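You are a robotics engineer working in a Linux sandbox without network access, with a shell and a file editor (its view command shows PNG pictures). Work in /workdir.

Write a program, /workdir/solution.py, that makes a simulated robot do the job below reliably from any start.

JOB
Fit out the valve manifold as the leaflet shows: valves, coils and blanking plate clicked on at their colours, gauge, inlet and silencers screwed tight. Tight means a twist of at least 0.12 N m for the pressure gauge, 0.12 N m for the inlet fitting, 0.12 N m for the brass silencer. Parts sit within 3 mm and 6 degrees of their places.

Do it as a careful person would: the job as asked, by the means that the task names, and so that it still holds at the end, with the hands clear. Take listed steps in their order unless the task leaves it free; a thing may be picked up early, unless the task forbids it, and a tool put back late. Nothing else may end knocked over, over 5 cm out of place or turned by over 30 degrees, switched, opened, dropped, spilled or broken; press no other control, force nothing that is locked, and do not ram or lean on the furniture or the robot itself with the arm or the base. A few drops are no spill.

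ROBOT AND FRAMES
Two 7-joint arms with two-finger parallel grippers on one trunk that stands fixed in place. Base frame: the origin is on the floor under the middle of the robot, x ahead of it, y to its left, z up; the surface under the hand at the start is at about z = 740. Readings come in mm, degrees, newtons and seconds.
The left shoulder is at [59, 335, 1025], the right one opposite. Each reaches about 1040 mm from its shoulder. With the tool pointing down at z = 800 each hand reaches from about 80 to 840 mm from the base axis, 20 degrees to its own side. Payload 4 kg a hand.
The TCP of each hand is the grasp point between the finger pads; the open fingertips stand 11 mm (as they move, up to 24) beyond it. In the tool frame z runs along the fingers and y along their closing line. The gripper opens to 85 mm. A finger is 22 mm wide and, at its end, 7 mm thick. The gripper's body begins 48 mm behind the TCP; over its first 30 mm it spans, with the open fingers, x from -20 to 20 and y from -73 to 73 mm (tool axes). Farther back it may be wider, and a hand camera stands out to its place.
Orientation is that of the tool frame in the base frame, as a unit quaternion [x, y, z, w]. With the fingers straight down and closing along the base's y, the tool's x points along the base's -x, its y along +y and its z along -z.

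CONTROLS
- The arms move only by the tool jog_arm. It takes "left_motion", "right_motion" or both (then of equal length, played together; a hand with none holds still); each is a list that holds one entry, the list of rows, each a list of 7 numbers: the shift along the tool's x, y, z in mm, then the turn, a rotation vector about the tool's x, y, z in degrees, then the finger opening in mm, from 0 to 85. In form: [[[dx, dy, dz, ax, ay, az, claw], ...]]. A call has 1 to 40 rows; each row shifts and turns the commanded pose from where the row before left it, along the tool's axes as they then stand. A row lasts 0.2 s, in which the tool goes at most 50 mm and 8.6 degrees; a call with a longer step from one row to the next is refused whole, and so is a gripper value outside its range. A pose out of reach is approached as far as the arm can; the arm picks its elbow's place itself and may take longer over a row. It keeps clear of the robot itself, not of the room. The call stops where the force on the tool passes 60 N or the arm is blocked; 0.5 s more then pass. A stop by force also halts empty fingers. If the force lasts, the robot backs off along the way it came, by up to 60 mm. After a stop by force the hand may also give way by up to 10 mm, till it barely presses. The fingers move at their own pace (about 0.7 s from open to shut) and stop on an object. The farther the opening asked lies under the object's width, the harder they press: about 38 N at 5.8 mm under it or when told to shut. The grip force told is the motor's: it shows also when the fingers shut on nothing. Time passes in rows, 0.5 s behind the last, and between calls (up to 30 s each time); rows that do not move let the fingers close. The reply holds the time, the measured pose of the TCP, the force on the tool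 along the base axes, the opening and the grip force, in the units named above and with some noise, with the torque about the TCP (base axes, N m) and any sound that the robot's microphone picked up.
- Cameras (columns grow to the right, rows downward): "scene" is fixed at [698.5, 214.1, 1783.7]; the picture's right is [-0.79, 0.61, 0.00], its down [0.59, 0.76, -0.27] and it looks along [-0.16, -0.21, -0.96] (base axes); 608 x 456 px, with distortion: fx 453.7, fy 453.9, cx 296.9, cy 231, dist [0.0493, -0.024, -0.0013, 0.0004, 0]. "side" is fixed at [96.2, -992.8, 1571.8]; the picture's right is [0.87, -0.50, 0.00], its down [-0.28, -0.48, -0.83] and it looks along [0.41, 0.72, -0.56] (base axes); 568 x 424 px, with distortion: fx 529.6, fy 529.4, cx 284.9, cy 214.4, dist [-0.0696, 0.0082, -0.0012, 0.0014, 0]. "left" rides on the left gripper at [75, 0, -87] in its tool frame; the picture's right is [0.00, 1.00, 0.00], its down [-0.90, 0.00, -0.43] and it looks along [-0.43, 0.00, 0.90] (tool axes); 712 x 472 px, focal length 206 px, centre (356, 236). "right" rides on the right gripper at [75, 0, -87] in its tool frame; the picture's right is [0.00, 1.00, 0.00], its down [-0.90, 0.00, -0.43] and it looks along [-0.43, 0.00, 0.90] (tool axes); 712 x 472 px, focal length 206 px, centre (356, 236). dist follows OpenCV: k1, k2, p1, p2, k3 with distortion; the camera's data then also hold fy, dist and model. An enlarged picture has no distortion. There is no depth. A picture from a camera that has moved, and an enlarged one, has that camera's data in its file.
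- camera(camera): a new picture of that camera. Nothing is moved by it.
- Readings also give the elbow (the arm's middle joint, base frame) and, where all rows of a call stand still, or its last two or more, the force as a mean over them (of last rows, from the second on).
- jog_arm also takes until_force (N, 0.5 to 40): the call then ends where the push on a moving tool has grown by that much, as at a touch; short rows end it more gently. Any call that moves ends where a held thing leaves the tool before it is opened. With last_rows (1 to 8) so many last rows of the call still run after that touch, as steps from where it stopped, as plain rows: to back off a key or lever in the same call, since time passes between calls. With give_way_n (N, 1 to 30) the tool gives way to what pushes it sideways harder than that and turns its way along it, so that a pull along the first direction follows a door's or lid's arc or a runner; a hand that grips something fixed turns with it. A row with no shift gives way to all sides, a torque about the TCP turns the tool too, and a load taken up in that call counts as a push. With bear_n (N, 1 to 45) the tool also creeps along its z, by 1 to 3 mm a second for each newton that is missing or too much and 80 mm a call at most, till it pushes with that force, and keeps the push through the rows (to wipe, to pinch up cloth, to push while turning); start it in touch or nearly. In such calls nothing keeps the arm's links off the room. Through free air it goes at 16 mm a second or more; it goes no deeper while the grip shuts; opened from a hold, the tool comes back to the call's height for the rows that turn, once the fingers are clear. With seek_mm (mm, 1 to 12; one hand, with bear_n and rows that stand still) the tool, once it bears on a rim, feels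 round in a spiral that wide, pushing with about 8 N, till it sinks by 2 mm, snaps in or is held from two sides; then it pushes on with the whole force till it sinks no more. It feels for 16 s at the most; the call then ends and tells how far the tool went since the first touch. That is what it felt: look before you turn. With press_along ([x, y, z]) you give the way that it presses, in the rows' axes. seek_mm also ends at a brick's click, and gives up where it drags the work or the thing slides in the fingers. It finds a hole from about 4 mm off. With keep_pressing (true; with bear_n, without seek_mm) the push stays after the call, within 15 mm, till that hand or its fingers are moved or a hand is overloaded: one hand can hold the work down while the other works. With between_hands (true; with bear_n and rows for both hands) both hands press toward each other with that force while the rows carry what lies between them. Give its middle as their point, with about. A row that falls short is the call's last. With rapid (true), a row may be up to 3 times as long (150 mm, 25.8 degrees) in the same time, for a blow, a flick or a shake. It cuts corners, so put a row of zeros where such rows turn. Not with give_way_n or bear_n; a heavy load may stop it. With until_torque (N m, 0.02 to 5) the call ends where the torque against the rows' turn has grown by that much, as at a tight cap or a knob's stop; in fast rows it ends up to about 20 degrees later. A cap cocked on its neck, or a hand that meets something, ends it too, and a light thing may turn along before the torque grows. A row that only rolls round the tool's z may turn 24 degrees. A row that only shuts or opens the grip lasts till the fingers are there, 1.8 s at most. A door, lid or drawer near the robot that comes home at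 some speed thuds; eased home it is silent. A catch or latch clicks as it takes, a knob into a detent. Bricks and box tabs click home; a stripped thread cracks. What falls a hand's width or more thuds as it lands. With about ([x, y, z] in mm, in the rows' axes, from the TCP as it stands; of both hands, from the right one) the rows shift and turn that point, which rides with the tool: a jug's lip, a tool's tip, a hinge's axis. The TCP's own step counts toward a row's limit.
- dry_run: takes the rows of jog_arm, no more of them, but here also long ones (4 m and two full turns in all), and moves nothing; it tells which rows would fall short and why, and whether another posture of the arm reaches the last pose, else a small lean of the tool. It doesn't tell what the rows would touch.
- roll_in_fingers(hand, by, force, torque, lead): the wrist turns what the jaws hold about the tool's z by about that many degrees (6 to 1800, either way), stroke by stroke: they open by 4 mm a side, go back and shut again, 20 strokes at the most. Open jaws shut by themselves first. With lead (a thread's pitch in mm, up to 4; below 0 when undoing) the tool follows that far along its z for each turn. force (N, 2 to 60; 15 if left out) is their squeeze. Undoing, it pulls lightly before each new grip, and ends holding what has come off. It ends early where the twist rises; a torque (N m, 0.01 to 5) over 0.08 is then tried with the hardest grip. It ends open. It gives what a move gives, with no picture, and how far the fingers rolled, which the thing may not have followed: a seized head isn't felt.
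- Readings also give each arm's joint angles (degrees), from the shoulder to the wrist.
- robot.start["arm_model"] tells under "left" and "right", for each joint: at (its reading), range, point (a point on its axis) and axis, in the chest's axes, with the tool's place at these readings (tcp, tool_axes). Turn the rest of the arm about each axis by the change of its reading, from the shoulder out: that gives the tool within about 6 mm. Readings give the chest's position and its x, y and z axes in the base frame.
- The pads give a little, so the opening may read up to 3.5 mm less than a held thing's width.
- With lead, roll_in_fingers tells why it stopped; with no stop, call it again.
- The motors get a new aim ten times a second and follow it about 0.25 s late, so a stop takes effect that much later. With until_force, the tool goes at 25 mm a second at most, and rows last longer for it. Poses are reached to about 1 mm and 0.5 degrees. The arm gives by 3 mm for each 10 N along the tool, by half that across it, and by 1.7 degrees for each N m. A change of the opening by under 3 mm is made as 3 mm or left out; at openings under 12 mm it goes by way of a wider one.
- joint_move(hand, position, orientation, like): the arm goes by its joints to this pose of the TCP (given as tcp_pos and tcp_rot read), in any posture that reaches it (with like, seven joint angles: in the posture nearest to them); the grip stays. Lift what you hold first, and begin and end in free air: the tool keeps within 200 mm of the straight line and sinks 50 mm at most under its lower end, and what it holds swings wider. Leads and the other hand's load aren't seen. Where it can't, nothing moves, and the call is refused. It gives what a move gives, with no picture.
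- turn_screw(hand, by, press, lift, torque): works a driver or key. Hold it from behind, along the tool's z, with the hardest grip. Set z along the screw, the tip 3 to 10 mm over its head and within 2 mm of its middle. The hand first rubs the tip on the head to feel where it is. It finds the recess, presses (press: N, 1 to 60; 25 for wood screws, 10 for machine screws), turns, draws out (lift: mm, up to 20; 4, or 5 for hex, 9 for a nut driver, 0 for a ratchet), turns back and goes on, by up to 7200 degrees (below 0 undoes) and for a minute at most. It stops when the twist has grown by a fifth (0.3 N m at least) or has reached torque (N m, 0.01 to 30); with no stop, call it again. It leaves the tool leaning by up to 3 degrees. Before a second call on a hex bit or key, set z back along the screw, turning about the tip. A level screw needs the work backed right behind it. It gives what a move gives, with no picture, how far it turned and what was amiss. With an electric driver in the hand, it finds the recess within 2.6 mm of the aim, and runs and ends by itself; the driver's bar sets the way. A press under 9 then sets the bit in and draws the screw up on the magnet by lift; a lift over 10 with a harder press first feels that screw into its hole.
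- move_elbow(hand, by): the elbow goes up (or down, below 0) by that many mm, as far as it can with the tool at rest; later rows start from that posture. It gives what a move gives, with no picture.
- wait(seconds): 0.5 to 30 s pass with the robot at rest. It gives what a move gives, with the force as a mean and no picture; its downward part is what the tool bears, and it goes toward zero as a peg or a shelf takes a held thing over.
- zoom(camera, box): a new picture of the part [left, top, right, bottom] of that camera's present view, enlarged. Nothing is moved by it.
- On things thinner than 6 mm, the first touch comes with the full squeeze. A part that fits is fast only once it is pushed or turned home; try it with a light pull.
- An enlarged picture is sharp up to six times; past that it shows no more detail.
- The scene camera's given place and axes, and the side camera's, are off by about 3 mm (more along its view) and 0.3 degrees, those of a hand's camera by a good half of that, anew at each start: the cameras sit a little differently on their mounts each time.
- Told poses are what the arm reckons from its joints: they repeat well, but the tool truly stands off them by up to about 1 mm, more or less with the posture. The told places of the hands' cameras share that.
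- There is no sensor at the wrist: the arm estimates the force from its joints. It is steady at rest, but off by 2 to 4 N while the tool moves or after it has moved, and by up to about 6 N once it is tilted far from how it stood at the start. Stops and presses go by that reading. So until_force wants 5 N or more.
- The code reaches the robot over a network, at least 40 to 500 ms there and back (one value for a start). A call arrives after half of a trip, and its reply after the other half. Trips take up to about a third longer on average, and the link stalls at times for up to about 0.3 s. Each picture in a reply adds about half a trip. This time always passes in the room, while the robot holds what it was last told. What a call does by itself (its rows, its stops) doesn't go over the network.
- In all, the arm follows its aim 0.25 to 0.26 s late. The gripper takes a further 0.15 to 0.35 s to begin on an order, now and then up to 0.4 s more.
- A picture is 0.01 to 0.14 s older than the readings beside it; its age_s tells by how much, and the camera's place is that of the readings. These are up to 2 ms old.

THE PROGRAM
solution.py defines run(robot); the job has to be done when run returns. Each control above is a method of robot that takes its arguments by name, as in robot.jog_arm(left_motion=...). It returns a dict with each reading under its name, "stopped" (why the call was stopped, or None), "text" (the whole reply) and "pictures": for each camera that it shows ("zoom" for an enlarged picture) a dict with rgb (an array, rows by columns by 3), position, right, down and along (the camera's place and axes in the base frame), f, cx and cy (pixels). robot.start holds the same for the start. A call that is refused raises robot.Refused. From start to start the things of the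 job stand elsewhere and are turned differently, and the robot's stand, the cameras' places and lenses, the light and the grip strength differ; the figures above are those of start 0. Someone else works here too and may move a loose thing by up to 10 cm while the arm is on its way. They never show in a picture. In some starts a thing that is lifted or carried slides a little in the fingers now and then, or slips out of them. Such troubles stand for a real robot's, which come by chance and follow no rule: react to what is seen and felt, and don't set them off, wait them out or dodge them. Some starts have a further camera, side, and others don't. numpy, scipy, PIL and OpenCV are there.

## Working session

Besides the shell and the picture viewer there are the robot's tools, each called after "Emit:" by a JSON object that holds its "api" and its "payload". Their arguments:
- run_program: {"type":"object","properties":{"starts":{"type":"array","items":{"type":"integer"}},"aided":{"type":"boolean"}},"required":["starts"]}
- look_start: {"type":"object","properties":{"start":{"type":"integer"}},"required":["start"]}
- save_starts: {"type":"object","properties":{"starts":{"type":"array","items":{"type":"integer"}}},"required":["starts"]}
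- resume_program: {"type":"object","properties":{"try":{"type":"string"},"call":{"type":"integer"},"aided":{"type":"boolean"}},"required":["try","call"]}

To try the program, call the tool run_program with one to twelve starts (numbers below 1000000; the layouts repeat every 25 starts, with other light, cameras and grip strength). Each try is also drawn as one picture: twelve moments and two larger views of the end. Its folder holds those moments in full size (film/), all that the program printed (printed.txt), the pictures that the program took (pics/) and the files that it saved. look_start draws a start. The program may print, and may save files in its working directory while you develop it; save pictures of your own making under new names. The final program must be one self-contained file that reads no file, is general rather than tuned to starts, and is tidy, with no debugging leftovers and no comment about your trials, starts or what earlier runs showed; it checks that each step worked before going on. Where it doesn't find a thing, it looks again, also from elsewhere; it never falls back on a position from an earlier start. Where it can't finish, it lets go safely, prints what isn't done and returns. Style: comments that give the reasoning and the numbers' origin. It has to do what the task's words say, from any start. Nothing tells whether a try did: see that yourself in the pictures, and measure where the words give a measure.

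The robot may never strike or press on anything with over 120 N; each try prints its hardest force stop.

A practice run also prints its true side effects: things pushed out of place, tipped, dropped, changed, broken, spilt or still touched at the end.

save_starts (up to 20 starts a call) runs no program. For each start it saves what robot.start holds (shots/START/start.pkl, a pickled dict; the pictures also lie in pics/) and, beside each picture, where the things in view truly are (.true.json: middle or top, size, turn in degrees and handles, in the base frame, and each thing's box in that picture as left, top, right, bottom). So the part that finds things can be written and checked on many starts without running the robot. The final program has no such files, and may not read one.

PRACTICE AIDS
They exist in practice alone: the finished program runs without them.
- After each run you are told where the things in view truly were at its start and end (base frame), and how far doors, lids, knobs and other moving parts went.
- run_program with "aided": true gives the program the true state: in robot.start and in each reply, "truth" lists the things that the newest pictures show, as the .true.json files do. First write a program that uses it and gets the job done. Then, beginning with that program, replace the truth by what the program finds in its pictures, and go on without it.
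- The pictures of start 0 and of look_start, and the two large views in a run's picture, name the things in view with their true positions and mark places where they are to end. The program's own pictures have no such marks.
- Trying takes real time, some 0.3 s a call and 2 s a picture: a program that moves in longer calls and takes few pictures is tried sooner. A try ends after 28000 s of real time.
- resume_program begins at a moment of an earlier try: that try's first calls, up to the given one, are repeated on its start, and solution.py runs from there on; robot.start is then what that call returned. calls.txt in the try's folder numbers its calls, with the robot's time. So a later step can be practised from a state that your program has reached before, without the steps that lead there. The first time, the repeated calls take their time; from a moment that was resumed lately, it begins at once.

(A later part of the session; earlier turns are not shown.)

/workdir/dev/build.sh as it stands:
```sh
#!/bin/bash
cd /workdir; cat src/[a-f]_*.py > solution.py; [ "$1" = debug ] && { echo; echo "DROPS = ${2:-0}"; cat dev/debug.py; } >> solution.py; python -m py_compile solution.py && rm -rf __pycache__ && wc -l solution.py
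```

Emit:
{"api": "run_program", "payload": {"starts": [13,32,106,113,10,43,138,92], "aided": true}}

```text
start 13: the program ran to its end; ended at 1411 s after 543 calls; force stops 0; side effects: none; picture: runs/034_start13/film.png
truly, at the start (base frame, mm): inlet fitting middle [456.0, 190.0, 751.0], turned 99.0 degrees; pressure gauge middle [717.0, 475.0, 759.0], turned 166.0 degrees; brass silencer middle [447.0, 522.0, 750.0], turned -34.0 degrees; brass silencer middle [419.0, 384.0, 750.0], turned -44.0 degrees; red valve middle [689.0, 221.0, 751.0], turned -40.0 degrees; yellow valve middle [686.0, 0.0, 769.0], turned -117.0 degrees; green valve middle [714.0, 329.0, 751.0], turned -60.0 degrees; blanking plate middle [695.0, 104.0, 748.0], turned 105.0 degrees; red coil middle [617.0, -164.0, 753.0], turned -134.0 degrees; yellow coil middle [473.0, -3.0, 753.0], turned 153.0 degrees; green coil middle [704.0, -114.0, 753.0], turned 138.0 degrees; leaflet middle [886.0, 80.0, 873.0], turned -90.0 degrees
truly, at the end (base frame, mm): inlet fitting middle [567.0, 235.0, 776.0], turned 90.0 degrees; pressure gauge middle [567.0, 175.0, 779.0], turned 92.0 degrees; brass silencer middle [541.0, -68.0, 781.0], turned 75.0 degrees; brass silencer middle [593.0, -68.0, 781.0], turned 82.0 degrees; red valve middle [567.0, 110.0, 797.0], turned -90.0 degrees; yellow valve middle [567.0, 70.0, 797.0], turned -90.0 degrees; green valve middle [567.0, 30.0, 797.0], turned -90.0 degrees; blanking plate middle [567.0, -10.0, 776.0], turned -90.0 degrees; red coil middle [584.0, 110.0, 811.0], turned -10.0 degrees; yellow coil middle [584.0, 70.0, 811.0], turned 167.0 degrees; green coil middle [584.0, 30.0, 811.0], turned -127.0 degrees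; green gear shaft middle [547.0, -667.0, 788.0], turned -90.0 degrees; rod end middle [497.0, 665.0, 748.0], turned -90.0 degrees; rod end middle [567.0, 665.0, 748.0], turned -90.0 degrees; red gear shaft middle [547.0, -743.0, 788.0], turned -90.0 degrees; blue cap middle [497.0, 740.0, 745.0], turned -90.0 degrees
114 rear silencer: it is no longer where it was
1014 green valve: it slipped out of the fingers
1410 The manifold is fitted out.
t 1410 calls 543 pics 83 cpu 192

start 32: the program ran to its end; ended at 1300 s after 551 calls; force stops 0; side effects: none; picture: runs/034_start32/film.png
truly, at the start (base frame, mm): inlet fitting middle [526.0, -165.0, 751.0], turned -7.0 degrees; pressure gauge middle [618.0, 243.0, 759.0], turned -146.0 degrees; brass silencer middle [465.0, 137.0, 750.0], turned -27.0 degrees; brass silencer middle [578.0, 89.0, 750.0], turned -115.0 degrees; red valve middle [700.0, -50.0, 751.0], turned 142.0 degrees; yellow valve middle [778.0, -230.0, 751.0], turned 9.0 degrees; green valve middle [709.0, 111.0, 751.0], turned 120.0 degrees; blanking plate middle [757.0, -135.0, 748.0], turned 74.0 degrees; red coil middle [685.0, -352.0, 753.0], turned 77.0 degrees; yellow coil middle [512.0, -253.0, 753.0], turned -77.0 degrees; green coil middle [681.0, -401.0, 753.0], turned 17.0 degrees
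truly, at the end (base frame, mm): inlet fitting middle [617.0, 35.0, 776.0], turned -75.0 degrees; pressure gauge middle [617.0, -25.0, 779.0], turned -149.0 degrees; brass silencer middle [591.0, -268.0, 781.0], turned -90.0 degrees; brass silencer middle [643.0, -268.0, 781.0], turned 90.0 degrees; red valve middle [617.0, -90.0, 797.0], turned -90.0 degrees; yellow valve middle [617.0, -130.0, 797.0], turned -90.0 degrees; green valve middle [617.0, -170.0, 797.0], turned -90.0 degrees; blanking plate middle [617.0, -210.0, 776.0], turned -90.0 degrees; red coil middle [634.0, -90.0, 811.0], turned 85.0 degrees; yellow coil middle [634.0, -130.0, 811.0], turned -170.0 degrees; green coil middle [634.0, -170.0, 811.0], turned 2.0 degrees; rod end middle [547.0, 465.0, 748.0], turned -90.0 degrees; blue cap middle [547.0, 540.0, 745.0], turned -90.0 degrees; rod end middle [617.0, 465.0, 748.0], turned -90.0 degrees; blue cap middle [627.0, 540.0, 745.0], turned -90.0 degrees; rod end middle [687.0, 465.0, 748.0], turned -90.0 degrees
462 inlet fitting: the fingers did not close on it
1300 The manifold is fitted out.
t 1300 calls 551 pics 78 cpu 161

start 106: the program ran to its end; ended at 1701 s after 731 calls; force stops 0; side effects: none; picture: runs/034_start106/film.png
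truly, at the start (base frame, mm): inlet fitting middle [469.0, 151.0, 751.0], turned -55.0 degrees; pressure gauge middle [610.0, 367.0, 759.0], turned 122.0 degrees; brass silencer middle [530.0, 410.0, 750.0], turned -114.0 degrees; brass silencer middle [472.0, 324.0, 750.0], turned -125.0 degrees; red valve middle [716.0, 142.0, 751.0], turned -12.0 degrees; yellow valve middle [707.0, -117.0, 751.0], turned -16.0 degrees; green valve middle [668.0, 249.0, 769.0], turned 56.0 degrees; blanking plate middle [656.0, 14.0, 748.0], turned 173.0 degrees; red coil middle [466.0, -154.0, 753.0], turned 46.0 degrees; yellow coil middle [424.0, -259.0, 753.0], turned 70.0 degrees; green coil middle [637.0, -200.0, 753.0], turned -17.0 degrees; rod end middle [497.0, 615.0, 748.0], turned -90.0 degrees; rod end middle [567.0, 615.0, 748.0], turned -90.0 degrees; rod end middle [637.0, 615.0, 748.0], turned -90.0 degrees; blue cap middle [497.0, 690.0, 745.0], turned -90.0 degrees
truly, at the end (base frame, mm): inlet fitting middle [567.0, 185.0, 776.0], turned -27.0 degrees; pressure gauge middle [567.0, 125.0, 779.0], turned -177.0 degrees; brass silencer middle [541.0, -118.0, 781.0], turned 180.0 degrees; brass silencer middle [593.0, -118.0, 781.0], turned 19.0 degrees; red valve middle [567.0, 60.0, 797.0], turned -90.0 degrees; yellow valve middle [567.0, 20.0, 797.0], turned -90.0 degrees; green valve middle [567.0, -20.0, 797.0], turned -90.0 degrees; blanking plate middle [567.0, -60.0, 776.0], turned -90.0 degrees; red coil middle [584.0, 60.0, 811.0], turned -17.0 degrees; yellow coil middle [584.0, 20.0, 811.0], turned 15.0 degrees; green coil middle [584.0, -20.0, 811.0], turned -124.0 degrees; rod end middle [497.0, 615.0, 748.0], turned -90.0 degrees; rod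 end middle [567.0, 615.0, 748.0], turned -90.0 degrees; blue cap middle [497.0, 690.0, 745.0], turned -90.0 degrees; green gear shaft middle [547.0, -717.0, 788.0], turned -90.0 degrees; rod end middle [637.0, 615.0, 748.0], turned -90.0 degrees
285 front silencer: held like this it can't be laid down
358 front silencer: the fingers did not close on it
441 front silencer: it slipped out of the fingers
728 inlet fitting: it slipped out of the fingers
924 inlet fitting: it is not in its seat
1344 yellow valve: it slipped out of the fingers
1701 The manifold is fitted out.
t 1701 calls 731 pics 147 cpu 352

start 113: the program ran to its end; ended at 2850 s after 980 calls; force stops 1, the hardest at 60 N; side effects: none; picture: runs/034_start113/film.png
truly, at the start (base frame, mm): inlet fitting middle [456.0, 190.0, 751.0], turned 99.0 degrees; pressure gauge middle [717.0, 474.0, 759.0], turned 166.0 degrees; brass silencer middle [447.0, 522.0, 750.0], turned -34.0 degrees; brass silencer middle [419.0, 384.0, 750.0], turned -44.0 degrees; red valve middle [689.0, 221.0, 751.0], turned -40.0 degrees; yellow valve middle [686.0, 0.0, 769.0], turned -117.0 degrees; green valve middle [714.0, 329.0, 751.0], turned -60.0 degrees; blanking plate middle [695.0, 104.0, 748.0], turned 105.0 degrees; red coil middle [617.0, -164.0, 753.0], turned -134.0 degrees; yellow coil middle [473.0, -3.0, 753.0], turned 153.0 degrees; green coil middle [704.0, -114.0, 753.0], turned 138.0 degrees; green gear shaft middle [547.0, -667.0, 788.0], turned -90.0 degrees; red gear shaft middle [547.0, -743.0, 788.0], turned -90.0 degrees; white gear shaft middle [637.0, -705.0, 782.0], turned -90.0 degrees; rod end middle [567.0, 665.0, 748.0], turned -90.0 degrees; rod end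 middle [497.0, 665.0, 748.0], turned -90.0 degrees
truly, at the end (base frame, mm): inlet fitting middle [567.0, 235.0, 776.0], turned 90.0 degrees; pressure gauge middle [567.0, 175.0, 779.0], turned 92.0 degrees; brass silencer middle [541.0, -68.0, 781.0], turned -91.0 degrees; brass silencer middle [593.0, -68.0, 781.0], turned -161.0 degrees; red valve middle [567.0, 110.0, 797.0], turned -90.0 degrees; yellow valve middle [567.0, 70.0, 797.0], turned -90.0 degrees; green valve middle [567.0, 30.0, 797.0], turned -90.0 degrees; blanking plate middle [567.0, -10.0, 776.0], turned -90.0 degrees; red coil middle [584.0, 110.0, 811.0], turned -151.0 degrees; yellow coil middle [584.0, 70.0, 811.0], turned -134.0 degrees; green coil middle [584.0, 30.0, 811.0], turned -114.0 degrees; green gear shaft middle [547.0, -667.0, 788.0], turned -90.0 degrees; rod end middle [497.0, 665.0, 748.0], turned -90.0 degrees; rod end middle [567.0, 665.0, 748.0], turned -90.0 degrees; red gear shaft middle [547.0, -743.0, 788.0], turned -90.0 degrees; blue cap middle [497.0, 740.0, 745.0], turned -90.0 degrees
151 rear silencer: it slipped out of the fingers
506 rear silencer: it did not come tight
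582 rear silencer: it slipped out of the fingers
732 rear silencer: it jammed before it was down
822 rear silencer: it slipped out of the fingers
977 rear silencer: it jammed before it was down
1033 rear silencer: it did not come tight
1592 red valve: it slipped out of the fingers
2087 yellow coil: the fingers did not close on it
2281 rear silencer: it slipped out of the fingers
2359 rear silencer: it did not come tight
2446 rear silencer: it slipped out of the fingers
2519 rear silencer: it jammed before it was down
2602 rear silencer: it slipped out of the fingers
2666 rear silencer: it did not come tight
2811 rear silencer: the right arm was stopped: stopped in row 3 (right hand): the force on the tool passed its limit at 60 N (the readings are from after the stop); the commanded pose is now the measured one
2850 Not done: rear silencer
t 2850 calls 980 pics 174 cpu 518

start 10: the program ran to its end; ended at 1229 s after 525 calls; force stops 0; side effects: none; picture: runs/034_start10/film.png
truly, at the start (base frame, mm): inlet fitting middle [436.0, 334.0, 751.0], turned 38.0 degrees; pressure gauge middle [709.0, 276.0, 759.0], turned -69.0 degrees; brass silencer middle [638.0, 360.0, 750.0], turned 117.0 degrees; brass silencer middle [392.0, 149.0, 750.0], turned 64.0 degrees; red valve middle [745.0, 23.0, 769.0], turned -102.0 degrees; yellow valve middle [757.0, -205.0, 751.0], turned -2.0 degrees; green valve middle [723.0, 193.0, 751.0], turned 10.0 degrees; blanking plate middle [759.0, -85.0, 748.0], turned 30.0 degrees; red coil middle [677.0, -251.0, 753.0], turned -109.0 degrees; yellow coil middle [601.0, -266.0, 753.0], turned 74.0 degrees; green coil middle [682.0, -400.0, 753.0], turned 0.0 degrees
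truly, at the end (base frame, mm): inlet fitting middle [617.0, 135.0, 776.0], turned 75.0 degrees; pressure gauge middle [617.0, 75.0, 779.0], turned -15.0 degrees; brass silencer middle [591.0, -168.0, 781.0], turned 75.0 degrees; brass silencer middle [643.0, -168.0, 781.0], turned 90.0 degrees; red valve middle [617.0, 10.0, 797.0], turned -90.0 degrees; yellow valve middle [617.0, -30.0, 797.0], turned -90.0 degrees; green valve middle [617.0, -70.0, 797.0], turned -90.0 degrees; blanking plate middle [617.0, -110.0, 776.0], turned -91.0 degrees; red coil middle [634.0, 10.0, 811.0], turned -74.0 degrees; yellow coil middle [634.0, -30.0, 811.0], turned 123.0 degrees; green coil middle [634.0, -70.0, 811.0], turned 93.0 degrees; rod end middle [547.0, 565.0, 748.0], turned -90.0 degrees; blue cap middle [547.0, 640.0, 745.0], turned -90.0 degrees; rod end middle [617.0, 565.0, 748.0], turned -90.0 degrees; blue cap middle [627.0, 640.0, 745.0], turned -90.0 degrees; rod end middle [687.0, 565.0, 748.0], turned -90.0 degrees
548 pressure gauge: it slipped out of the fingers
591 pressure gauge: it is no longer where it was
1229 The manifold is fitted out.
t 1229 calls 525 pics 81 cpu 157

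start 43: the program ran to its end; ended at 1302 s after 519 calls; force stops 0; side effects: none; picture: runs/034_start43/film.png
truly, at the start (base frame, mm): inlet fitting middle [493.0, 308.0, 751.0], turned -168.0 degrees; pressure gauge middle [603.0, 340.0, 759.0], turned -92.0 degrees; brass silencer middle [410.0, 136.0, 750.0], turned -33.0 degrees; brass silencer middle [449.0, 199.0, 750.0], turned -103.0 degrees; red valve middle [687.0, -62.0, 769.0], turned -73.0 degrees; yellow valve middle [648.0, -218.0, 751.0], turned 163.0 degrees; green valve middle [655.0, 62.0, 751.0], turned 165.0 degrees; blanking plate middle [689.0, -137.0, 748.0], turned -91.0 degrees; red coil middle [497.0, -368.0, 753.0], turned 153.0 degrees; yellow coil middle [412.0, -345.0, 753.0], turned -57.0 degrees; green coil middle [395.0, -463.0, 753.0], turned 88.0 degrees; rod end middle [497.0, 465.0, 748.0], turned -90.0 degrees; leaflet middle [843.0, -128.0, 873.0], turned -91.0 degrees
truly, at the end (base frame, mm): inlet fitting middle [567.0, 35.0, 776.0], turned -60.0 degrees; pressure gauge middle [567.0, -25.0, 779.0], turned -152.0 degrees; brass silencer middle [593.0, -268.0, 781.0], turned -74.0 degrees; brass silencer middle [541.0, -268.0, 781.0], turned 60.0 degrees; red valve middle [567.0, -90.0, 797.0], turned -90.0 degrees; yellow valve middle [567.0, -130.0, 797.0], turned -90.0 degrees; green valve middle [567.0, -170.0, 797.0], turned -90.0 degrees; blanking plate middle [567.0, -210.0, 776.0], turned -90.0 degrees; red coil middle [584.0, -90.0, 811.0], turned -41.0 degrees; yellow coil middle [584.0, -130.0, 811.0], turned -89.0 degrees; green coil middle [584.0, -170.0, 811.0], turned 73.0 degrees; rod end middle [497.0, 465.0,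 748.0], turned -90.0 degrees; blue cap middle [497.0, 540.0, 745.0], turned -90.0 degrees; rod end middle [567.0, 465.0, 748.0], turned -90.0 degrees; blue cap middle [577.0, 540.0, 745.0], turned -90.0 degrees; rod end middle [637.0, 465.0, 748.0], turned -90.0 degrees
782 yellow valve: it is no longer where it was
1302 The manifold is fitted out.
t 1302 calls 519 pics 70 cpu 168

start 138: the program ran to its end; ended at 1308 s after 493 calls; force stops 0; side effects: none; picture: runs/034_start138/film.png
truly, at the start (base frame, mm): inlet fitting middle [456.0, 190.0, 751.0], turned 99.0 degrees; pressure gauge middle [717.0, 474.0, 759.0], turned 166.0 degrees; brass silencer middle [447.0, 522.0, 750.0], turned -34.0 degrees; brass silencer middle [419.0, 384.0, 750.0], turned -44.0 degrees; red valve middle [689.0, 221.0, 751.0], turned -40.0 degrees; yellow valve middle [686.0, 0.0, 769.0], turned -117.0 degrees; green valve middle [714.0, 329.0, 751.0], turned -60.0 degrees; blanking plate middle [695.0, 104.0, 748.0], turned 105.0 degrees; red coil middle [617.0, -164.0, 753.0], turned -134.0 degrees; yellow coil middle [473.0, -3.0, 753.0], turned 153.0 degrees; green coil middle [704.0, -114.0, 753.0], turned 138.0 degrees; rod end middle [497.0, 665.0, 748.0], turned -90.0 degrees; rod end middle [567.0, 665.0, 748.0], turned -90.0 degrees; rod end middle [637.0, 665.0, 748.0], turned -90.0 degrees; blue cap middle [497.0, 740.0, 745.0], turned -90.0 degrees
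truly, at the end (base frame, mm): inlet fitting middle [567.0, 235.0, 776.0], turned 90.0 degrees; pressure gauge middle [567.0, 175.0, 779.0], turned -146.0 degrees; brass silencer middle [541.0, -68.0, 781.0], turned 76.0 degrees; brass silencer middle [593.0, -68.0, 781.0], turned 75.0 degrees; red valve middle [567.0, 110.0, 797.0], turned -90.0 degrees; yellow valve middle [567.0, 70.0, 797.0], turned -90.0 degrees; green valve middle [567.0, 30.0, 797.0], turned -90.0 degrees; blanking plate middle [567.0, -10.0, 776.0], turned -90.0 degrees; red coil middle [584.0, 110.0, 811.0], turned -132.0 degrees; yellow coil middle [584.0, 70.0, 811.0], turned -14.0 degrees; green coil middle [584.0, 30.0, 811.0], turned -136.0 degrees; green gear shaft middle [547.0, -667.0, 788.0], turned -90.0 degrees; rod end middle [497.0, 665.0, 748.0], turned -90.0 degrees; rod end middle [567.0, 665.0, 748.0], turned -90.0 degrees; red gear shaft middle [547.0, -743.0, 788.0], turned -90.0 degrees; blue cap middle [497.0, 740.0, 745.0], turned -90.0 degrees
1308 The manifold is fitted out.
t 1308 calls 493 pics 61 cpu 108

start 92: the program ran to its end; ended at 1460 s after 613 calls; force stops 0; side effects: none; picture: runs/034_start92/film.png
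truly, at the start (base frame, mm): inlet fitting middle [498.0, 129.0, 751.0], turned -88.0 degrees; pressure gauge middle [574.0, 468.0, 756.0], turned 119.0 degrees; brass silencer middle [466.0, 423.0, 750.0], turned -38.0 degrees; brass silencer middle [462.0, 276.0, 750.0], turned -2.0 degrees; red valve middle [651.0, 154.0, 751.0], turned -172.0 degrees; yellow valve middle [690.0, -89.0, 751.0], turned -18.0 degrees; green valve middle [710.0, 179.0, 751.0], turned 103.0 degrees; blanking plate middle [691.0, 63.0, 748.0], turned -78.0 degrees; red coil middle [571.0, -217.0, 753.0], turned 164.0 degrees; yellow coil middle [460.0, 3.0, 753.0], turned 167.0 degrees; green coil middle [477.0, -79.0, 753.0], turned 136.0 degrees
truly, at the end (base frame, mm): inlet fitting middle [567.0, 235.0, 776.0], turned -75.0 degrees; pressure gauge middle [567.0, 175.0, 779.0], turned -49.0 degrees; brass silencer middle [541.0, -68.0, 781.0], turned 76.0 degrees; brass silencer middle [593.0, -68.0, 781.0], turned 136.0 degrees; red valve middle [567.0, 110.0, 797.0], turned -90.0 degrees; yellow valve middle [567.0, 70.0, 797.0], turned -90.0 degrees; green valve middle [567.0, 30.0, 797.0], turned -90.0 degrees; blanking plate middle [567.0, -10.0, 776.0], turned -90.0 degrees; red coil middle [584.0, 110.0, 811.0], turned 153.0 degrees; yellow coil middle [584.0, 70.0, 811.0], turned -16.0 degrees; green coil middle [584.0, 30.0, 811.0], turned 28.0 degrees; green gear shaft middle [547.0, -667.0, 788.0], turned -90.0 degrees; rod end middle [497.0, 665.0, 748.0], turned -90.0 degrees; rod end middle [567.0, 665.0, 748.0], turned -90.0 degrees; red gear shaft middle [547.0, -743.0, 788.0], turned -90.0 degrees; blue cap middle [497.0, 740.0, 745.0], turned -90.0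 degrees
128 rear silencer: the fingers did not close on it
226 rear silencer: it slipped out of the fingers
1460 The manifold is fitted out.
t 1460 calls 613 pics 103 cpu 266
```

```bash
cd /workdir && dev/build.sh >/dev/null; cat dev/lg.py; python dev/lg.py 034_start113 140 745 3 | cut -c1-250 | grep -v -E "posture|dry" | head -230
```

```text
import sys,re
# usage: lg.py run from_t to_t [level]  level 0: events only, 1: + results, 2: + moves
d,a,b=sys.argv[1],float(sys.argv[2]),float(sys.argv[3]); lv=int(sys.argv[4]) if len(sys.argv)>4 else 1
import glob
for f in sorted(glob.glob('/workdir/runs/%s*/log.txt'%d)):
  print('==',f.split('/')[-2])
  for l in open(f):
    try: t=float(l[:6])
    except: print(l.rstrip()); continue
    if not a<=t<=b: continue
    body=l[12:].strip(); w=body.split()[0] if body else ''
    k=2
    if w=='>>' or 'HEARD' in body or ('STOP' in body and 'as much as was asked' not in body) or 'FAIL' in body: k=0
    elif w in('->','dry','fit') or '. roll ' in body or '. move' in body or w in('let_go','survey','shove','check'): k=1
    elif w in('travel','feel_down','recognise','first_step','look_in_hand','release','carry','advance','posture'): k=3
    if k<=lv:
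        body=re.sub(r'\s+',' ',body).replace('[ ','[').replace('(1 is at the shoulder)','').replace("{'until_force': 8}",'uf').replace('hand would fall short','')
        body=re.sub(r'stopped in row (\d+) \(\w+ hand\): the force on the tool changed by as much as was asked.*?( HEARD| J |$)',r'row\1 touch\2',body)
        body=re.sub(r"\{'by.*?\}",'',body); body=re.sub(r'_[a-z_]+\.jpg','',body); body=re.sub(r'row \d+(, \d+)+ ','',body)
        print('%.0f %s %s'%(t,l[7:12].strip(),body[:190]))
== 034_start113
140 #57 . jog_ l 3 [415.8 385. 769.3] F [-0.5 1.2 1.9] w 40.9
142 #58 . jog_ l 1 [415.8 385. 769.4] F [-0.6 1. 2.3] w 23.9
142 #58 put_down rear silencer
142 #58 travel
147 #60 . jog_ l 25 [383.5 67. 840.9] F [0.3 2.5 1. ] w 0.0 STOP stopped in row 23 (left hand): the held thing left the tool; the commanded pose is now the measured one
147 #60 let_go
149 #61 . jog_ l 1 [383.2 66.6 841.1] F [0.8 2.9 1.5] w 40.0
151 #62 . jog_ l 5 [383. 67.1 885.9] F [1.3 -2.2 -1.3] w 40.0
151 #62 >> rear silencer: it slipped out of the fingers
151 #62 advance rear silencer
151 #62 survey
151 #62 travel
155 #64 . jog_ l 17 [591.1 260.2 1119.6] F [-1.3 1.2 -0.3] w 40.0
157 #65 . jog_ l 1 [591. 260.1 1119.7] F [-1.3 1.2 -0.2] w 85.1
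157 #65 travel
161 #67 . jog_ r 14 [590.6 -259. 1120.1] F [-1. -1.1 1. ] w 85.1
161 #69 recognise left red valve
161 #70 -> near [689.1 221.9 751.1] [664.2 234.7 750.4] z[89 -46 0] x[-46 -89 0] ERR [1. 0.4 -0.6] truth tilt 90 yaw -40.0 q0.79/1.69 o013
161 #70 recognise right yellow valve
161 #71 -> near [687.8 -2.3 769.1] [687.7 -2. 739.2] z[0 0 100] x[89 -45 0] ERR [1.7 -2. -0.8] truth tilt 0 yaw -117.0 q0.83/1.67 o014
161 #71 recognise left green valve
161 #72 -> near [713.1 329.2 751.1] [695. 350.5 750.8] z[68 -74 0] x[-74 -68 0] ERR [0.7 0.2 -0.2] truth tilt 90 yaw -60.0 q0.78/1.69 o015
161 #72 recognise left front silencer
161 #73 -> near [384.3 95.5 750.4] [368. 108.9 753.3] z[76 -64 -14] x[65 76 0] ERR [1.3 1.1 0.3] truth tilt 97 yaw -126.0 q0.68/1.55 o016
161 #73 recognise right red coil
161 #74 -> near [617.7 -165.7 753.1] [617.9 -165.8 740.1] z[0 0 100] x[100 -8 0] ERR [0.9 -1.8 0.1] truth tilt 0 yaw -134.0 q0.86/1.68 o017
161 #74 recognise left yellow coil
161 #75 -> near [474.2 -1.5 753.1] [474.2 -1.6 739.9] z[0 0 100] x[100 0 0] ERR [1.2 1.4 -0.1] truth tilt 0 yaw 153.0 q0.78/1.55 o018
161 #75 recognise left green coil
161 #76 -> near [704.4 -112.5 753.1] [704.6 -112.9 739.7] z[0 0 100] x[100 9 0] ERR [0.6 1.1 -0.3] truth tilt 0 yaw 138.0 q0.85/1.68 o019
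161 #76 recognise right blanking plate
161 #77 -> near [696.5 99.3 748.1] [697.2 101. 739.3] z[0 0 100] x[-97 -26 0] ERR [2.2 -3. -0.7] truth tilt 0 yaw 105.0 q0.91/1.86 o020
161 #77 recognise left pressure gauge
161 #78 -> near [717.4 474.7 759.6] [718. 474.6 739.8] z[0 0 100] x[100 -1 0] ERR [1. 0.6 0.3] truth tilt 0 yaw 166.0 q0.76/1.66 o021
161 #78 recognise left inlet fitting
161 #79 -> near [458.2 191. 751.1] [460.3 174.1 750.9] z[-15 99 0] x[-99 -15 0] ERR [1.8 0.4 -0.1] truth tilt 90 yaw 99.0 q0.66/1.42 o022
161 #79 on_stem rear silencer
161 #79 recognise left rear silencer
161 #80 -> near [447.9 522.5 750.4] [430.6 534.4 753.3] z[82 -56 -14] x[56 83 0] ERR [1.2 0.4 0.3] truth tilt 98 yaw -34.0 q0.77/1.53 o023
161 #80 carry rear silencer
161 #80 first_step
161 #80 -> left w 24.2 16 stage tool [383.9 95.4 768.9] z[-20 17 -96] x[74 -62 -27] to [369.6 -0.3 769. ] z[-23 -13 -96] x[83 48 -27]
161 #80 travel
227 #82 . jog_ r 14 [398.9 -480.2 1060.1] F [1. -0.6 0.9] w 85.1
227 #82 travel
232 #84 . jog_ l 20 [384.5 94.2 840. ] F [1.3 0.3 -0.3] w 85.1
232 #84 recognise left rear silencer
232 #85 -> near [384.3 95.1 750.3] [365.7 107. 753. ] z[76 -64 -14] x[64 76 0] ERR [-1. -0.7 -0. ] truth tilt 97 yaw -126.0 q0.62/1.42 o024
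232 #85 first_step
232 #85 -> left w 24.2 16 stage tool [381.6 93.6 768.6] z[-20 17 -96] x[74 -62 -27] to [369.6 -0.3 769. ] z[-23 -13 -96] x[83 48 -27]
232 #85 pick
232 #85 travel
236 #87 . jog_ l 3 [381.1 94. 839.7] F [0.3 0.6 -0.2] w 40.0
236 #87 feel_down
240 #88 . jog_ l 16 uf [381.4 93.6 768.1] F [2.6 -0.5 0.8] w 40.0
242 #89 . jog_ l 1 [381.5 93.5 768.4] F [2.5 -0.6 1.3] w 23.9
242 #89 put_down rear silencer
242 #89 travel
245 #91 . jog_ l 14 [369.1 0.4 841.8] F [0.5 1.7 0. ] w 23.9
245 #91 look_in_hand rear silencer
245 #92 -> [350. -12.3 825.5] z[85 50 -14] x[-51 86 0] held [-17.7 1.3 21.8] z[99 -1 -13] x[-1 -100 0] ERR [-2.7 -1.5 -1.6] truth tilt 98 yaw -55.0 q0.40/1.00 o025
247 #93 . jog_ l 1 [371.4 2.1 842.4] F [0.3 0.6 0.3] w 23.9
247 #93 feel_down
251 #94 . jog_ l 16 uf [369.2 2.5 768.8] F [2.3 -1.6 2. ] w 23.9
253 #95 . jog_ l 1 [369.4 2.2 769.1] F [2.6 -1.2 2.6] w 40.3
254 #96 . jog_ l 5 [369. 1.9 814.1] F [0.3 0.7 1.4] w 40.3
254 #96 advance rear silencer
254 #96 carry rear silencer
254 #96 first_step
254 #96 -> left w 24.2 16 final tool [377.7 6. 767. ] z[-62 -36 -70] x[61 35 -71] to [598.4 -51.3 792.8] z[-21 -77 -61] x[-16 -59 79]
254 #96 travel
257 #98 . jog_ l 6 [378.5 5.9 838.7] F [0.7 -0.9 2.1] w 40.3
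259 #99 . jog_ l 1 [378.4 5.9 838.5] F [0.8 -1. 2. ] w 85.1
259 #99 recognise left rear silencer
259 #100 -> near [368.5 0.7 750.4] [350.5 -9.4 753. ] z[85 50 -14] x[-50 86 0] ERR [-2.1 -1.7 0. ] truth tilt 98 yaw -55.0 q0.59/1.35 o026
259 #100 first_step
259 #100 -> left w 24.2 16 final tool [378. 6.7 766.6] z[-62 -36 -70] x[61 35 -71] to [598.4 -51.3 792.8] z[-21 -77 -61] x[-16 -59 79]
259 #100 pick
259 #100 travel
262 #102 . jog_ l 3 [377.5 6.3 838.3] F [2. -0.1 1.2] w 40.3
262 #102 feel_down
266 #103 . jog_ l 16 uf [378.1 6.6 767.5] F [1.7 0.3 2. ] w 40.3
268 #104 . jog_ l 3 [378.2 6.7 766.5] F [1.6 0.4 2.1] w 40.3
269 #105 . jog_ l 1 [378.2 6.7 766.6] F [1.7 0.5 2.3] w 23.9
269 #105 insert rear silencer
269 #105 travel
271 #107 . jog_ l 29 [378.4 6.9 832.4] F [3.8 -0.7 2.7] w 0.0 STOP stopped in row 4 (left hand): the held thing left the tool; the commanded pose is now the measured one
271 #107 let_go
273 #108 . jog_ l 1 [378.3 6.8 832.3] F [3.6 -0.5 3.1] w 40.0
275 #109 . jog_ l 5 [378.9 7.7 877.7] F [1.4 -0.5 1.1] w 40.0
275 #109 >> rear silencer: it slipped out of the fingers
275 #109 advance rear silencer
275 #109 survey
275 #109 travel
282 #111 . jog_ l 30 [590.5 260.3 1118.5] F [0.4 -0.6 0.8] w 40.0
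284 #112 . jog_ l 1 [590.4 260.1 1119. ] F [0. -0.8 0.9] w 85.1
284 #112 travel
287 #114 . jog_ r 14 [589.7 -258.9 1119.8] F [0. -0.6 0.7] w 85.1
287 #116 recognise left red valve
287 #117 -> near [688.3 222. 751.1] [664.1 234.6 750.1] z[89 -46 0] x[-46 -89 0] ERR [0.9 0.3 -0.9] truth tilt 90 yaw -40.0 q0.80/1.70 o027
287 #117 recognise right yellow valve
287 #118 -> near [687.5 -2.2 769.1] [687.6 -2.1 739.6] z[0 0 100] x[89 -45 0] ERR [1.6 -2.1 -0.4] truth tilt 0 yaw -117.0 q0.83/1.68 o028
287 #118 recognise left green valve
287 #119 -> near [713.9 329.5 751.1] [694.8 350.5 750.9] z[68 -74 0] x[-74 -68 0] ERR [0.5 0.1 -0.1] truth tilt 90 yaw -60.0 q0.80/1.71 o029
287 #119 recognise left front silencer
287 #120 -> near [447.6 522.7 750.4] [430.6 534.5 753.2] z[82 -56 -14] x[56 83 0] ERR [1.2 0.5 0.2] truth tilt 98 yaw -34.0 q0.76/1.52 o030
287 #120 recognise right red coil
287 #121 -> near [617.9 -165. 753.1] [618.1 -165.4 740.1] z[0 0 100] x[99 -11 0] ERR [1.1 -1.4 0.1] truth tilt 0 yaw -134.0 q0.86/1.67 o031
287 #121 recognise left yellow coil
287 #122 -> near [474.2 -1.2 753.1] [474. -1.5 739.8] z[0 0 100] x[100 0 0] ERR [1. 1.5 -0.2] truth tilt 0 yaw 153.0 q0.77/1.55 o032
287 #122 recognise left green coil
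287 #123 -> near [703.2 -111.8 753.1] [704.3 -112.6 739.9] z[0 0 100] x[100 7 0] ERR [0.3 1.4 -0.1] truth tilt 0 yaw 138.0 q0.83/1.64 o033
287 #123 recognise right blanking plate
287 #124 -> near [697.4 100. 748.1] [697.4 101.3 738.9] z[0 0 100] x[-97 -26 0] ERR [2.4 -2.7 -1.1] truth tilt 0 yaw 105.0 q0.91/1.86 o034
287 #124 recognise left pressure gauge
287 #125 -> near [716.9 474.4 759.6] [718. 474.5 739.7] z[0 0 100] x[100 0 0] ERR [1. 0.5 0.2] truth tilt 0 yaw 166.0 q0.74/1.65 o035
287 #125 recognise left inlet fitting
287 #126 -> near [457.7 190.3 751.1] [460.2 174.3 750.8] z[-15 99 0] x[-99 -15 0] ERR [1.6 0.6 -0.2] truth tilt 90 yaw 99.0 q0.65/1.41 o036
287 #126 on_stem rear silencer
287 #126 recognise right rear silencer
287 #127 -> near [362.2 -3.3 750.4] [346.6 -17.8 753.4] z[72 68 -14] x[-69 72 0] ERR [2.9 -2.1 0.4] truth tilt 97 yaw -41.0 q0.70/1.59 o037
287 #127 carry rear silencer
287 #127 first_step
287 #127 -> left w 24.2 16 final tool [369.6 4.2 767. ] z[-51 -49 -70] x[51 48 -71] to [576.5 -73.1 792.8] z[77 20 -61] x[59 16 79]
287 #127 travel
345 #129 . jog_ r 14 [399.6 -480.4 1060.6] F [0.9 0.2 0.4] w 85.1
345 #129 travel
353 #131 . jog_ l 35 [371. 3.1 838.7] F [0.7 -1.7 0.9] w 85.1
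353 #131 recognise left rear silencer
353 #132 -> near [361.9 -3.1 750.4] [342.2 -18. 753. ] z[71 69 -14] x[-70 71 0] ERR [-1.6 -2.1 -0. ] truth tilt 97 yaw -41.0 q0.55/1.29 o038
353 #132 first_step
353 #132 -> left w 24.2 16 final tool [365. 4.3 766.5] z[-51 -50 -70] x[50 49 -71] to [576.5 -73.1 792.8] z[77 20 -61] x[59 16 79]
353 #132 pick
353 #132 travel
357 #134 . jog_ l 3 [364.7 4. 838.9] F [2.4 -1.3 -0.3] w 40.9
357 #134 feel_down
361 #135 . jog_ l 16 uf [365.3 3.9 765.3] F [0.3 -1.3 1.6] w 40.9
362 #136 . jog_ l 3 [365.6 4.2 766.2] F [0.8 -1.3 1.2] w 40.9
364 #137 . jog_ l 1 [365.1 4.4 766. ] F [1.4 -1.7 1.8] w 23.9
364 #137 insert rear silencer
364 #137 travel
370 #139 . jog_ l 23 [576.8 -72.5 843.6] F [-1.2 0.6 -0.6] w 23.9
370 #139 feel_down
372 #140 . jog_ l 6 uf [576.3 -72.3 819.3] F [-2. 2.3 0.8] w 23.9
372 #140 look_in_hand rear silencer
372 #141 -> [594.4 -68.6 789.7] z[-1 1 100] x[-25 97 -1] held [-12.3 0.9 32.6] z[79 -1 -61] x[0 -100 0] ERR [0.2 -0.4 -2.8] truth tilt 1 yaw -106.0 q0.64/1.30 o039
372 #141 fit base q0.83 [-1.2 -0.6 -0.4]
374 #142 . jog_ l 4 [574.7 -73.9 800.1] F [-1.8 1.9 1.6] w 23.9
376 #143 . jog_ l 3 [575.2 -72.8 800.3] F [-0.9 2.8 1.1] w 23.9
377 #144 . jog_ l 3 [574.4 -73.2 800.6] F [-1. 3.1 0.8] w 23.9
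377 #144 press
378 #145 . jog_ l 2 [574.5 -73.2 794.5] F [-2.5 2.8 0. ] w 23.9
380 #146 . jog_ l 2 [574.7 -73.1 792.6] F [-1.5 1.2 0.3] w 23.9
381 #147 . jog_ l 2 [575.3 -72.9 790.4] F [2.6 0.1 -0.7] w 23.9
382 #148 . jog_ l 2 [574.9 -72.9 790.4] F [-0.4 1.6 3.2] w 23.9
383 #149 . jog_ l 1 [574.8 -72.5 790. ] F [-1.4 3.1 3.2] w 32.4
385 #150 . jog_ l 5 [574.9 -72.6 834.8] F [-1. 2.8 2.1] w 32.8
385 #150 advance rear silencer
385 #150 fasten rear silencer
385 #150 travel
386 #151 . jog_ l 1 [574.8 -72.8 844.2] F [-0.6 2. 1.1] w 32.8
388 #152 . move l 0  [574.8 -73.3 844.4] F [-1.2 1. 1.3] w 32.8
391 #154 . jog_ l 10 [594.2 -67.8 846.3] F [-1.6 0.8 0.2] w 32.8
393 #155 . jog_ l 1 [594. -67.7 845.8] F [-1.6 0.8 0.2] w 85.1
393 #155 on_stem rear silencer
393 #155 recognise left rear silencer
393 #156 -> near [593.7 -68.5 784.6] [592.9 -69. 762.9] z[0 0 100] x[-28 96 0] ERR [-0.1 -1. -0.6] truth tilt 0 yaw -106.0 q0.65/1.50 o040
393 #156 screw rear silencer left
393 #156 travel
397 #158 . jog_ l 3 [593.8 -68.7 845.7] F [-0.6 2.6 0.4] w 33.1
397 #158 feel_down
400 #159 . jog_ l 11 uf [593.7 -68.7 800.8] F [-0.4 0.2 -0.1] w 33.1
464 #160 . roll l 0  [592.9 -69.2 800.6] F [0.5 0.1 1.6] w 31.7 rolled 980.0 6
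504 #161 . roll l 0  [592.1 -69.1 807. ] F [0.5 0.7 0.5] w 31.7 STOP it turns too hard, or the strokes slip, at about 0.23 N m rolled 187.0 4
506 #162 . jog_ l 5 [592. -68.5 851.7] F [-0.2 1.8 0.5] w 31.7
506 #162 >> rear silencer: it did not come tight
506 #162 advance rear silencer
506 #162 fasten rear silencer
506 #162 travel
508 #164 . jog_ l 6 [593.4 -69.2 844.9] F [0.5 1.6 1.1] w 31.7
510 #165 . jog_ l 1 [593.4 -69.4 845.6] F [0.5 1.3 0.9] w 84.8
510 #165 on_stem rear silencer
510 #165 recognise left rear silencer
510 #166 -> near [593.3 -68.8 784.5] [590.7 -70.5 762.8] z[0 0 100] x[-41 91 0] ERR [-2.3 -2.5 3.3] truth tilt 0 yaw -161.0 q0.50/1.28 o041
510 #166 screw rear silencer left
510 #166 travel
516 #168 . jog_ l 4 [592.7 -69.2 846.1] F [1.4 0.8 1.1] w 33.7
516 #168 feel_down
519 #169 . jog_ l 11 uf [591.5 -70.2 800.4] F [-0.6 0.4 1.6] w 33.7
520 #170 . jog_ l 3 [591.7 -69.1 800.8] F [0. -0.1 1.9] w 33.7
551 #171 . roll l 0  [592.8 -68.7 809.6] F [0.9 2. 0.9] w 28.1 STOP it turns too hard, or the strokes slip, at about 0.22 N m rolled 114.0 4
553 #172 . jog_ l 5 [592.9 -68.2 854.2] F [-0.2 0.3 0.8] w 33.1
553 #172 >> rear silencer: it did not come tight
553 #172 advance rear silencer
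553 #172 carry rear silencer
553 #172 first_step
553 #172 -> right w 24.2 16 final tool [592.2 -69.5 797.5] z[0 0 -100] x[81 -58 0] to [593.7 -68.5 797.6] z[0 0 -100] x[70 -71 0]
553 #172 travel
558 #174 . jog_ l 16 [397.9 479.3 1061.5] F [0.2 1.6 1.3] w 33.1
559 #175 . jog_ l 3 [400.3 479.3 1059.3] F [0.2 2.1 1.5] w 33.1
561 #176 . jog_ l 1 [400. 479.6 1059.5] F [-0.7 1.3 1.4] w 85.1
561 #176 travel
566 #178 . jog_ r 20 [591.6 -68. 845.5] F [0.1 -1. 1.3] w 85.1
566 #178 on_stem rear silencer
566 #178 recognise right rear silencer
566 #179 -> near [592.2 -69.5 784.5] [595.3 -68.3 762.9] z[0 0 100] x[-44 90 0] ERR [2.3 -0.3 3.4] truth tilt 0 yaw -161.0 q0.51/1.19 o042
566 #179 first_step
566 #179 -> right w 24.2 16 final tool [595.3 -68.3 797.4] z[0 0 -100] x[83 -56 0] to [593.7 -68.5 797.6] z[0 0 -100] x[70 -71 0]
566 #179 pick
566 #179 travel
572 #181 . jog_ r 3 [594.7 -69.2 837.7] F [0.8 -0.9 2.1] w 40.3
572 #181 feel_down
575 #182 . jog_ r 10 uf [595.9 -68.5 797.3] F [1. -0.1 2.8] w 40.3
576 #183 . jog_ r 1 [595.8 -69. 797.6] F [-0.3 -1.2 3.3] w 23.6
576 #183 insert rear silencer
576 #183 travel
578 #185 . jog_ r 6 [595.1 -68.3 848. ] F [0.6 0.2 0.5] w 0.0 STOP stopped in row 5 (right hand): the held thing left the tool; the commanded pose is now the measured one
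578 #185 let_go
580 #186 . jog_ r 1 [595.1 -68.3 848.3] F [0.5 0.2 0.5] w 40.0
582 #187 . jog_ r 5 [595.3 -68.4 893.1] F [0.7 -0.3 0.1] w 40.0
582 #187 >> rear silencer: it slipped out of the fingers
582 #187 advance rear silencer
582 #187 survey
582 #187 travel
586 #189 . jog_ l 14 [590.4 260.1 1119.7] F [0.2 1.9 0.2] w 85.1
586 #189 travel
593 #191 . jog_ r 29 [589.7 -260.5 1119.5] F [0. 0.1 0.3] w 40.0
594 #192 . jog_ r 1 [589.6 -260.3 1119.4] F [0. 0. 0.3] w 85.1
594 #194 recognise left red valve
```

```bash
cd /workdir && python dev/lg.py 034_start113 594 2900 3 | cut -c1-220 | grep -E "\. roll|>>|screw |STOP" | grep -v "as much" | head -70; echo; grep -h -B1 "\. roll" runs/034_start{13,32,138}/log.txt | grep -E "roll" | sed -E "s/\{.*\}//; s/ +/ /g" | cut -c1-170 | head -40
```

```text
687 #214 screw rear silencer right
712 #220 . roll r 0  [593. -67.1 801.1] F [-0.4 0.6 0.1] w 32.0 STOP the twist at the wrist rose to the torque asked for rolled 1.0 2
729 #221 . roll r 0  [592.8 -67.8 801.6] F [0.3 -0.1 1.2] w 31.7 rolled -91.0 3
732 #223 >> rear silencer: it jammed before it was down
736 #227 screw rear silencer right
763 #232 . roll r 0  [592.9 -67.6 799.7] F [0.8 -0.4 -0.5] w 34.7 STOP the twist at the wrist rose to the torque asked for rolled 97.0 3
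794 #233 . roll r 0  [593. -67.2 800.5] F [0. 0.4 0.1] w 31.7 rolled -187.0 4
797 #235 >> rear silencer: it jammed before it was down
818 #246 . jog_ r 13 [593.5 -65.5 847.5] F [0.4 1. 0.9] w 0.0 STOP stopped in row 5 (right hand): the held thing left the tool; the commanded pose is now the measured one
822 #248 >> rear silencer: it slipped out of the fingers
925 #274 screw rear silencer right
952 #279 . roll r 0  [593. -67.4 800.1] F [0. 1.3 1.8] w 32.0 STOP the twist at the wrist rose to the torque asked for rolled 184.0 3
974 #280 . roll r 0  [593.5 -67.7 801.6] F [-0.9 0.3 0.6] w 31.7 rolled -274.0 3
977 #282 >> rear silencer: it jammed before it was down
989 #288 screw rear silencer left
1031 #293 . roll l 0  [592.6 -68.5 806.3] F [0.8 -0.3 -0.2] w 28.8 STOP it turns too hard, or the strokes slip, at about 0.24 N m rolled 270.0 4
1033 #294 >> rear silencer: it did not come tight
1149 #353 screw front silencer right
1220 #357 . roll r 0  [541.2 -67.7 796.6] F [0.4 1.1 1.3] w 31.7 rolled 1010.0 6
1243 #358 . roll r 0  [541.1 -67.8 796.5] F [1.1 0.7 1.2] w 31.1 STOP the twist at the wrist rose to the torque asked for rolled 71.0 3
1245 #359 >> front silencer: done
1298 #387 screw inlet fitting left
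1367 #391 . roll l 0  [566.1 234.4 800.4] F [0. -0.2 0.5] w 32.4 rolled 880.0 6
1402 #392 . roll l 0  [566.4 234.9 800.8] F [0. 1.9 0.5] w 32.8 STOP the twist at the wrist rose to the torque asked for rolled 193.0 4
1404 #393 >> inlet fitting: done
1448 #419 screw pressure gauge left
1520 #423 . roll l 0  [566.3 174.2 809.3] F [2.2 1.1 1.1] w 58.3 rolled 920.0 6
1548 #424 . roll l 0  [566.6 174.5 809.7] F [0.3 0.2 -1. ] w 59.2 STOP the twist at the wrist rose to the torque asked for rolled 143.0 3
1550 #425 >> pressure gauge: done
1575 #438 . jog_ l 25 [634.2 195.4 847.1] F [3. -0.2 0.7] w 19.6 STOP stopped in row 7 (left hand): the held thing left the tool; the commanded pose is now the measured one
1586 #441 . jog_ l 28 uf [429. 199.6 764.8] F [-0.2 -0.8 2. ] w 0.0 STOP row27 touch
1587 #442 . jog_ l 3 uf [429. 199.6 764.8] F [-0.4 -0.3 1.8] w 0.0 STOP row2 touch
1592 #445 >> red valve: it slipped out of the fingers
1750 #520 >> red valve: done
1810 #554 >> yellow valve: done
1935 #616 >> green valve: done
2001 #651 >> blanking plate: done
2068 #690 >> red coil: done
2087 #700 >> yellow coil: the fingers did not close on it
2160 #746 >> yellow coil: done
2222 #784 >> green coil: done
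2278 #806 . jog_ r 6 [592.8 -63.1 863. ] F [0.5 0.8 3.4] w 0.0 STOP stopped in row 4 (right hand): the held thing left the tool; the commanded pose is now the measured one
2281 #808 >> rear silencer: it slipped out of the fingers
2315 #824 screw rear silencer left
2357 #828 . roll l 0  [592.6 -68.5 810.8] F [2.2 2.9 0.5] w 27.5 STOP it turns too hard, or the strokes slip, at about 0.21 N m rolled 207.0 4
2359 #829 >> rear silencer: it did not come tight
2365 #833 screw rear silencer left
2420 #838 . roll l 0  [592.3 -68.9 811.5] F [0.1 1.7 -0.3] w 31.7 STOP it turns too hard, or the strokes slip, at about 0.21 N m rolled 213.0 4
2422 #839 >> rear silencer: it did not come tight
2442 #850 . jog_ l 6 [593.6 -64.6 875.7] F [-0.4 1. 0. ] w 0.0 STOP stopped in row 5 (left hand): the held thing left the tool; the commanded pose is now the measured one
2446 #852 >> rear silencer: it slipped out of the fingers
2476 #868 screw rear silencer right
2500 #874 . roll r 0  [593.6 -68.7 800.6] F [0.2 -0.4 2.1] w 32.0 STOP the twist at the wrist rose to the torque asked for rolled 2.0 2
2516 #875 . roll r 0  [594.3 -67.6 801.1] F [-0.7 -0.7 2.5] w 31.7 rolled -92.0 3
2519 #877 >> rear silencer: it jammed before it was down
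2523 #881 screw rear silencer right
2549 #886 . roll r 0  [593.4 -67.5 800.5] F [0.6 -1.2 2.9] w 32.0 STOP the twist at the wrist rose to the torque asked for rolled 71.0 3
2568 #887 . roll r 0  [593.3 -67.9 801. ] F [1.8 0.1 2.1] w 31.7 rolled -161.0 3
2571 #889 >> rear silencer: it jammed before it was down
2598 #903 . jog_ r 11 [592.6 -78.1 869.9] F [0.4 -0.2 1.8] w 0.0 STOP stopped in row 4 (right hand): the held thing left the tool; the commanded pose is now the measured one
2602 #905 >> rear silencer: it slipped out of the fingers
2635 #922 screw rear silencer left
2664 #926 . roll l 0  [592.6 -68.2 805.2] F [1.8 0.8 -0.8] w 28.8 STOP it turns too hard, or the strokes slip, at about 0.26 N m rolled 143.0 3
2666 #927 >> rear silencer: it did not come tight
2670 #931 screw rear silencer left
2760 #936 . roll l 0  [593.4 -69. 825.3] F [2.1 0.9 -0.5] w 0.0 STOP the grip shut on nothing rolled 623.0 5
2761 #937 >> rear silencer: it did not come tight
2793 #953 . jog_ r 6 [585.3 -66. 812.1] F [-2.3 -3.7 6.5] w 16.7 STOP stopped in row 3 (right hand): the force on the tool passed its limit at 60 N (the readings are from after the stop); the commande
2795 #955 . jog_ r 14 [584.8 -66.3 867.2] F [1.9 -0.3 3.9] w 0.0 STOP stopped in row 4 (right hand): the held thing left the tool; the commanded pose is now the measured one
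2805 #958 . jog_ r 31 uf [449.7 -200.4 766.1] F [-0.2 -1.4 5.8] w 0.0 STOP row30 touch

 281.1 #91 . roll l 0 [593.3 -68. 799.7] F [-0.6 -1.2 1. ] w 31.6 rolled 800.0 5
 318.6 #92 . roll l 0 [593.6 -68.3 798.2] F [-1.2 -1.4 1.2] w 32.1 STOP the twist at the wrist rose to the torque asked for rolled 270.0 4
 464.6 #139 . roll l 0 [541. -68.1 799.1] F [-1.2 -0.2 1.3] w 31.6 rolled 860.0 6
 502.1 #140 . roll l 0 [541.4 -68.2 798.6] F [-0.8 0.5 0.7] w 32.1 STOP the twist at the wrist rose to the torque asked for rolled 218.0 4
 611.1 #168 . roll l 0 [567.6 234.5 799. ] F [-0.4 0.9 1.4] w 32.4 rolled 810.0 6
 648.4 #169 . roll l 0 [567.4 234.6 798.4] F [0.2 0.5 0.9] w 32.7 STOP the twist at the wrist rose to the torque asked for rolled 270.0 4
 762.0 #200 . roll l 0 [567.8 174.7 808.2] F [-2.6 0.2 1. ] w 58.9 rolled 870.0 6
 800.3 #201 . roll l 0 [566.8 175.5 807.6] F [-0.7 -0.6 1.2] w 59.1 STOP the twist at the wrist rose to the torque asked for rolled 193.0 4
 251.5 #92 . roll r 0 [ 643.5 -268.5 797.7] F [ 0.6 -0.4 0.6] w 31.6 rolled 960.0 6
 276.2 #93 . roll r 0 [ 642.8 -268.6 797.7] F [ 0.4 0. -0.2] w 32.0 STOP the twist at the wrist rose to the torque asked for rolled 118.0 3
 423.4 #143 . roll r 0 [ 590.7 -268.2 798.4] F [ 0.4 -0.3 -0.8] w 31.6 rolled 1030.0 6
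 445.8 #144 . roll r 0 [ 590.7 -268.5 798.7] F [ 1.4 1. -1.2] w 32.0 STOP the twist at the wrist rose to the torque asked for rolled 41.0 2
 621.0 #201 . roll r 0 [616.8 34.8 798.3] F [1.2 0.2 0.7] w 32.4 rolled 940.0 6
 646.9 #202 . roll r 0 [617.2 34.4 797.4] F [0.4 0.3 0.4] w 32.4 STOP the twist at the wrist rose to the torque asked for rolled 143.0 3
 761.5 #236 . roll l 0 [616.9 -25.4 808.8] F [-1. -0.7 -0.5] w 58.8 rolled 870.0 6
 799.8 #237 . roll l 0 [617.1 -25.9 808.8] F [-0.7 0.2 -0.2] w 59.2 STOP the twist at the wrist rose to the torque asked for rolled 193.0 4
 217.1 #73 . roll l 0 [593. -67.8 797.2] F [-0.1 0.1 1.3] w 31.7 rolled 790.0 5
 255.1 #74 . roll l 0 [593.4 -68. 797.3] F [1. 0.1 0.1] w 32.0 STOP the twist at the wrist rose to the torque asked for rolled 270.0 4
 408.6 #123 . roll l 0 [541.2 -67.8 797. ] F [ 0.9 2.3 -0.4] w 31.7 rolled 870.0 6
 443.5 #124 . roll l 0 [541.3 -68.5 795.7] F [ 1.1 -0.1 -0.6] w 32.0 STOP the twist at the wrist rose to the torque asked for rolled 193.0 4
 557.2 #152 . roll l 0 [567.7 234.8 800.1] F [ 0.8 -0.6 -0.2] w 32.3 rolled 810.0 6
 594.5 #153 . roll l 0 [567.3 235. 799.6] F [ 0.9 1.6 -1.3] w 32.7 STOP the twist at the wrist rose to the torque asked for rolled 270.0 4
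 709.2 #181 . roll l 0 [566.9 174.6 805.8] F [1.4 1.4 1. ] w 58.4 rolled 980.0 6
 735.7 #182 . roll l 0 [567.1 174.9 806.3] F [ 1.7 0.5 -0.1] w 58.4 STOP the twist at the wrist rose to the torque asked for rolled 95.0 3
```

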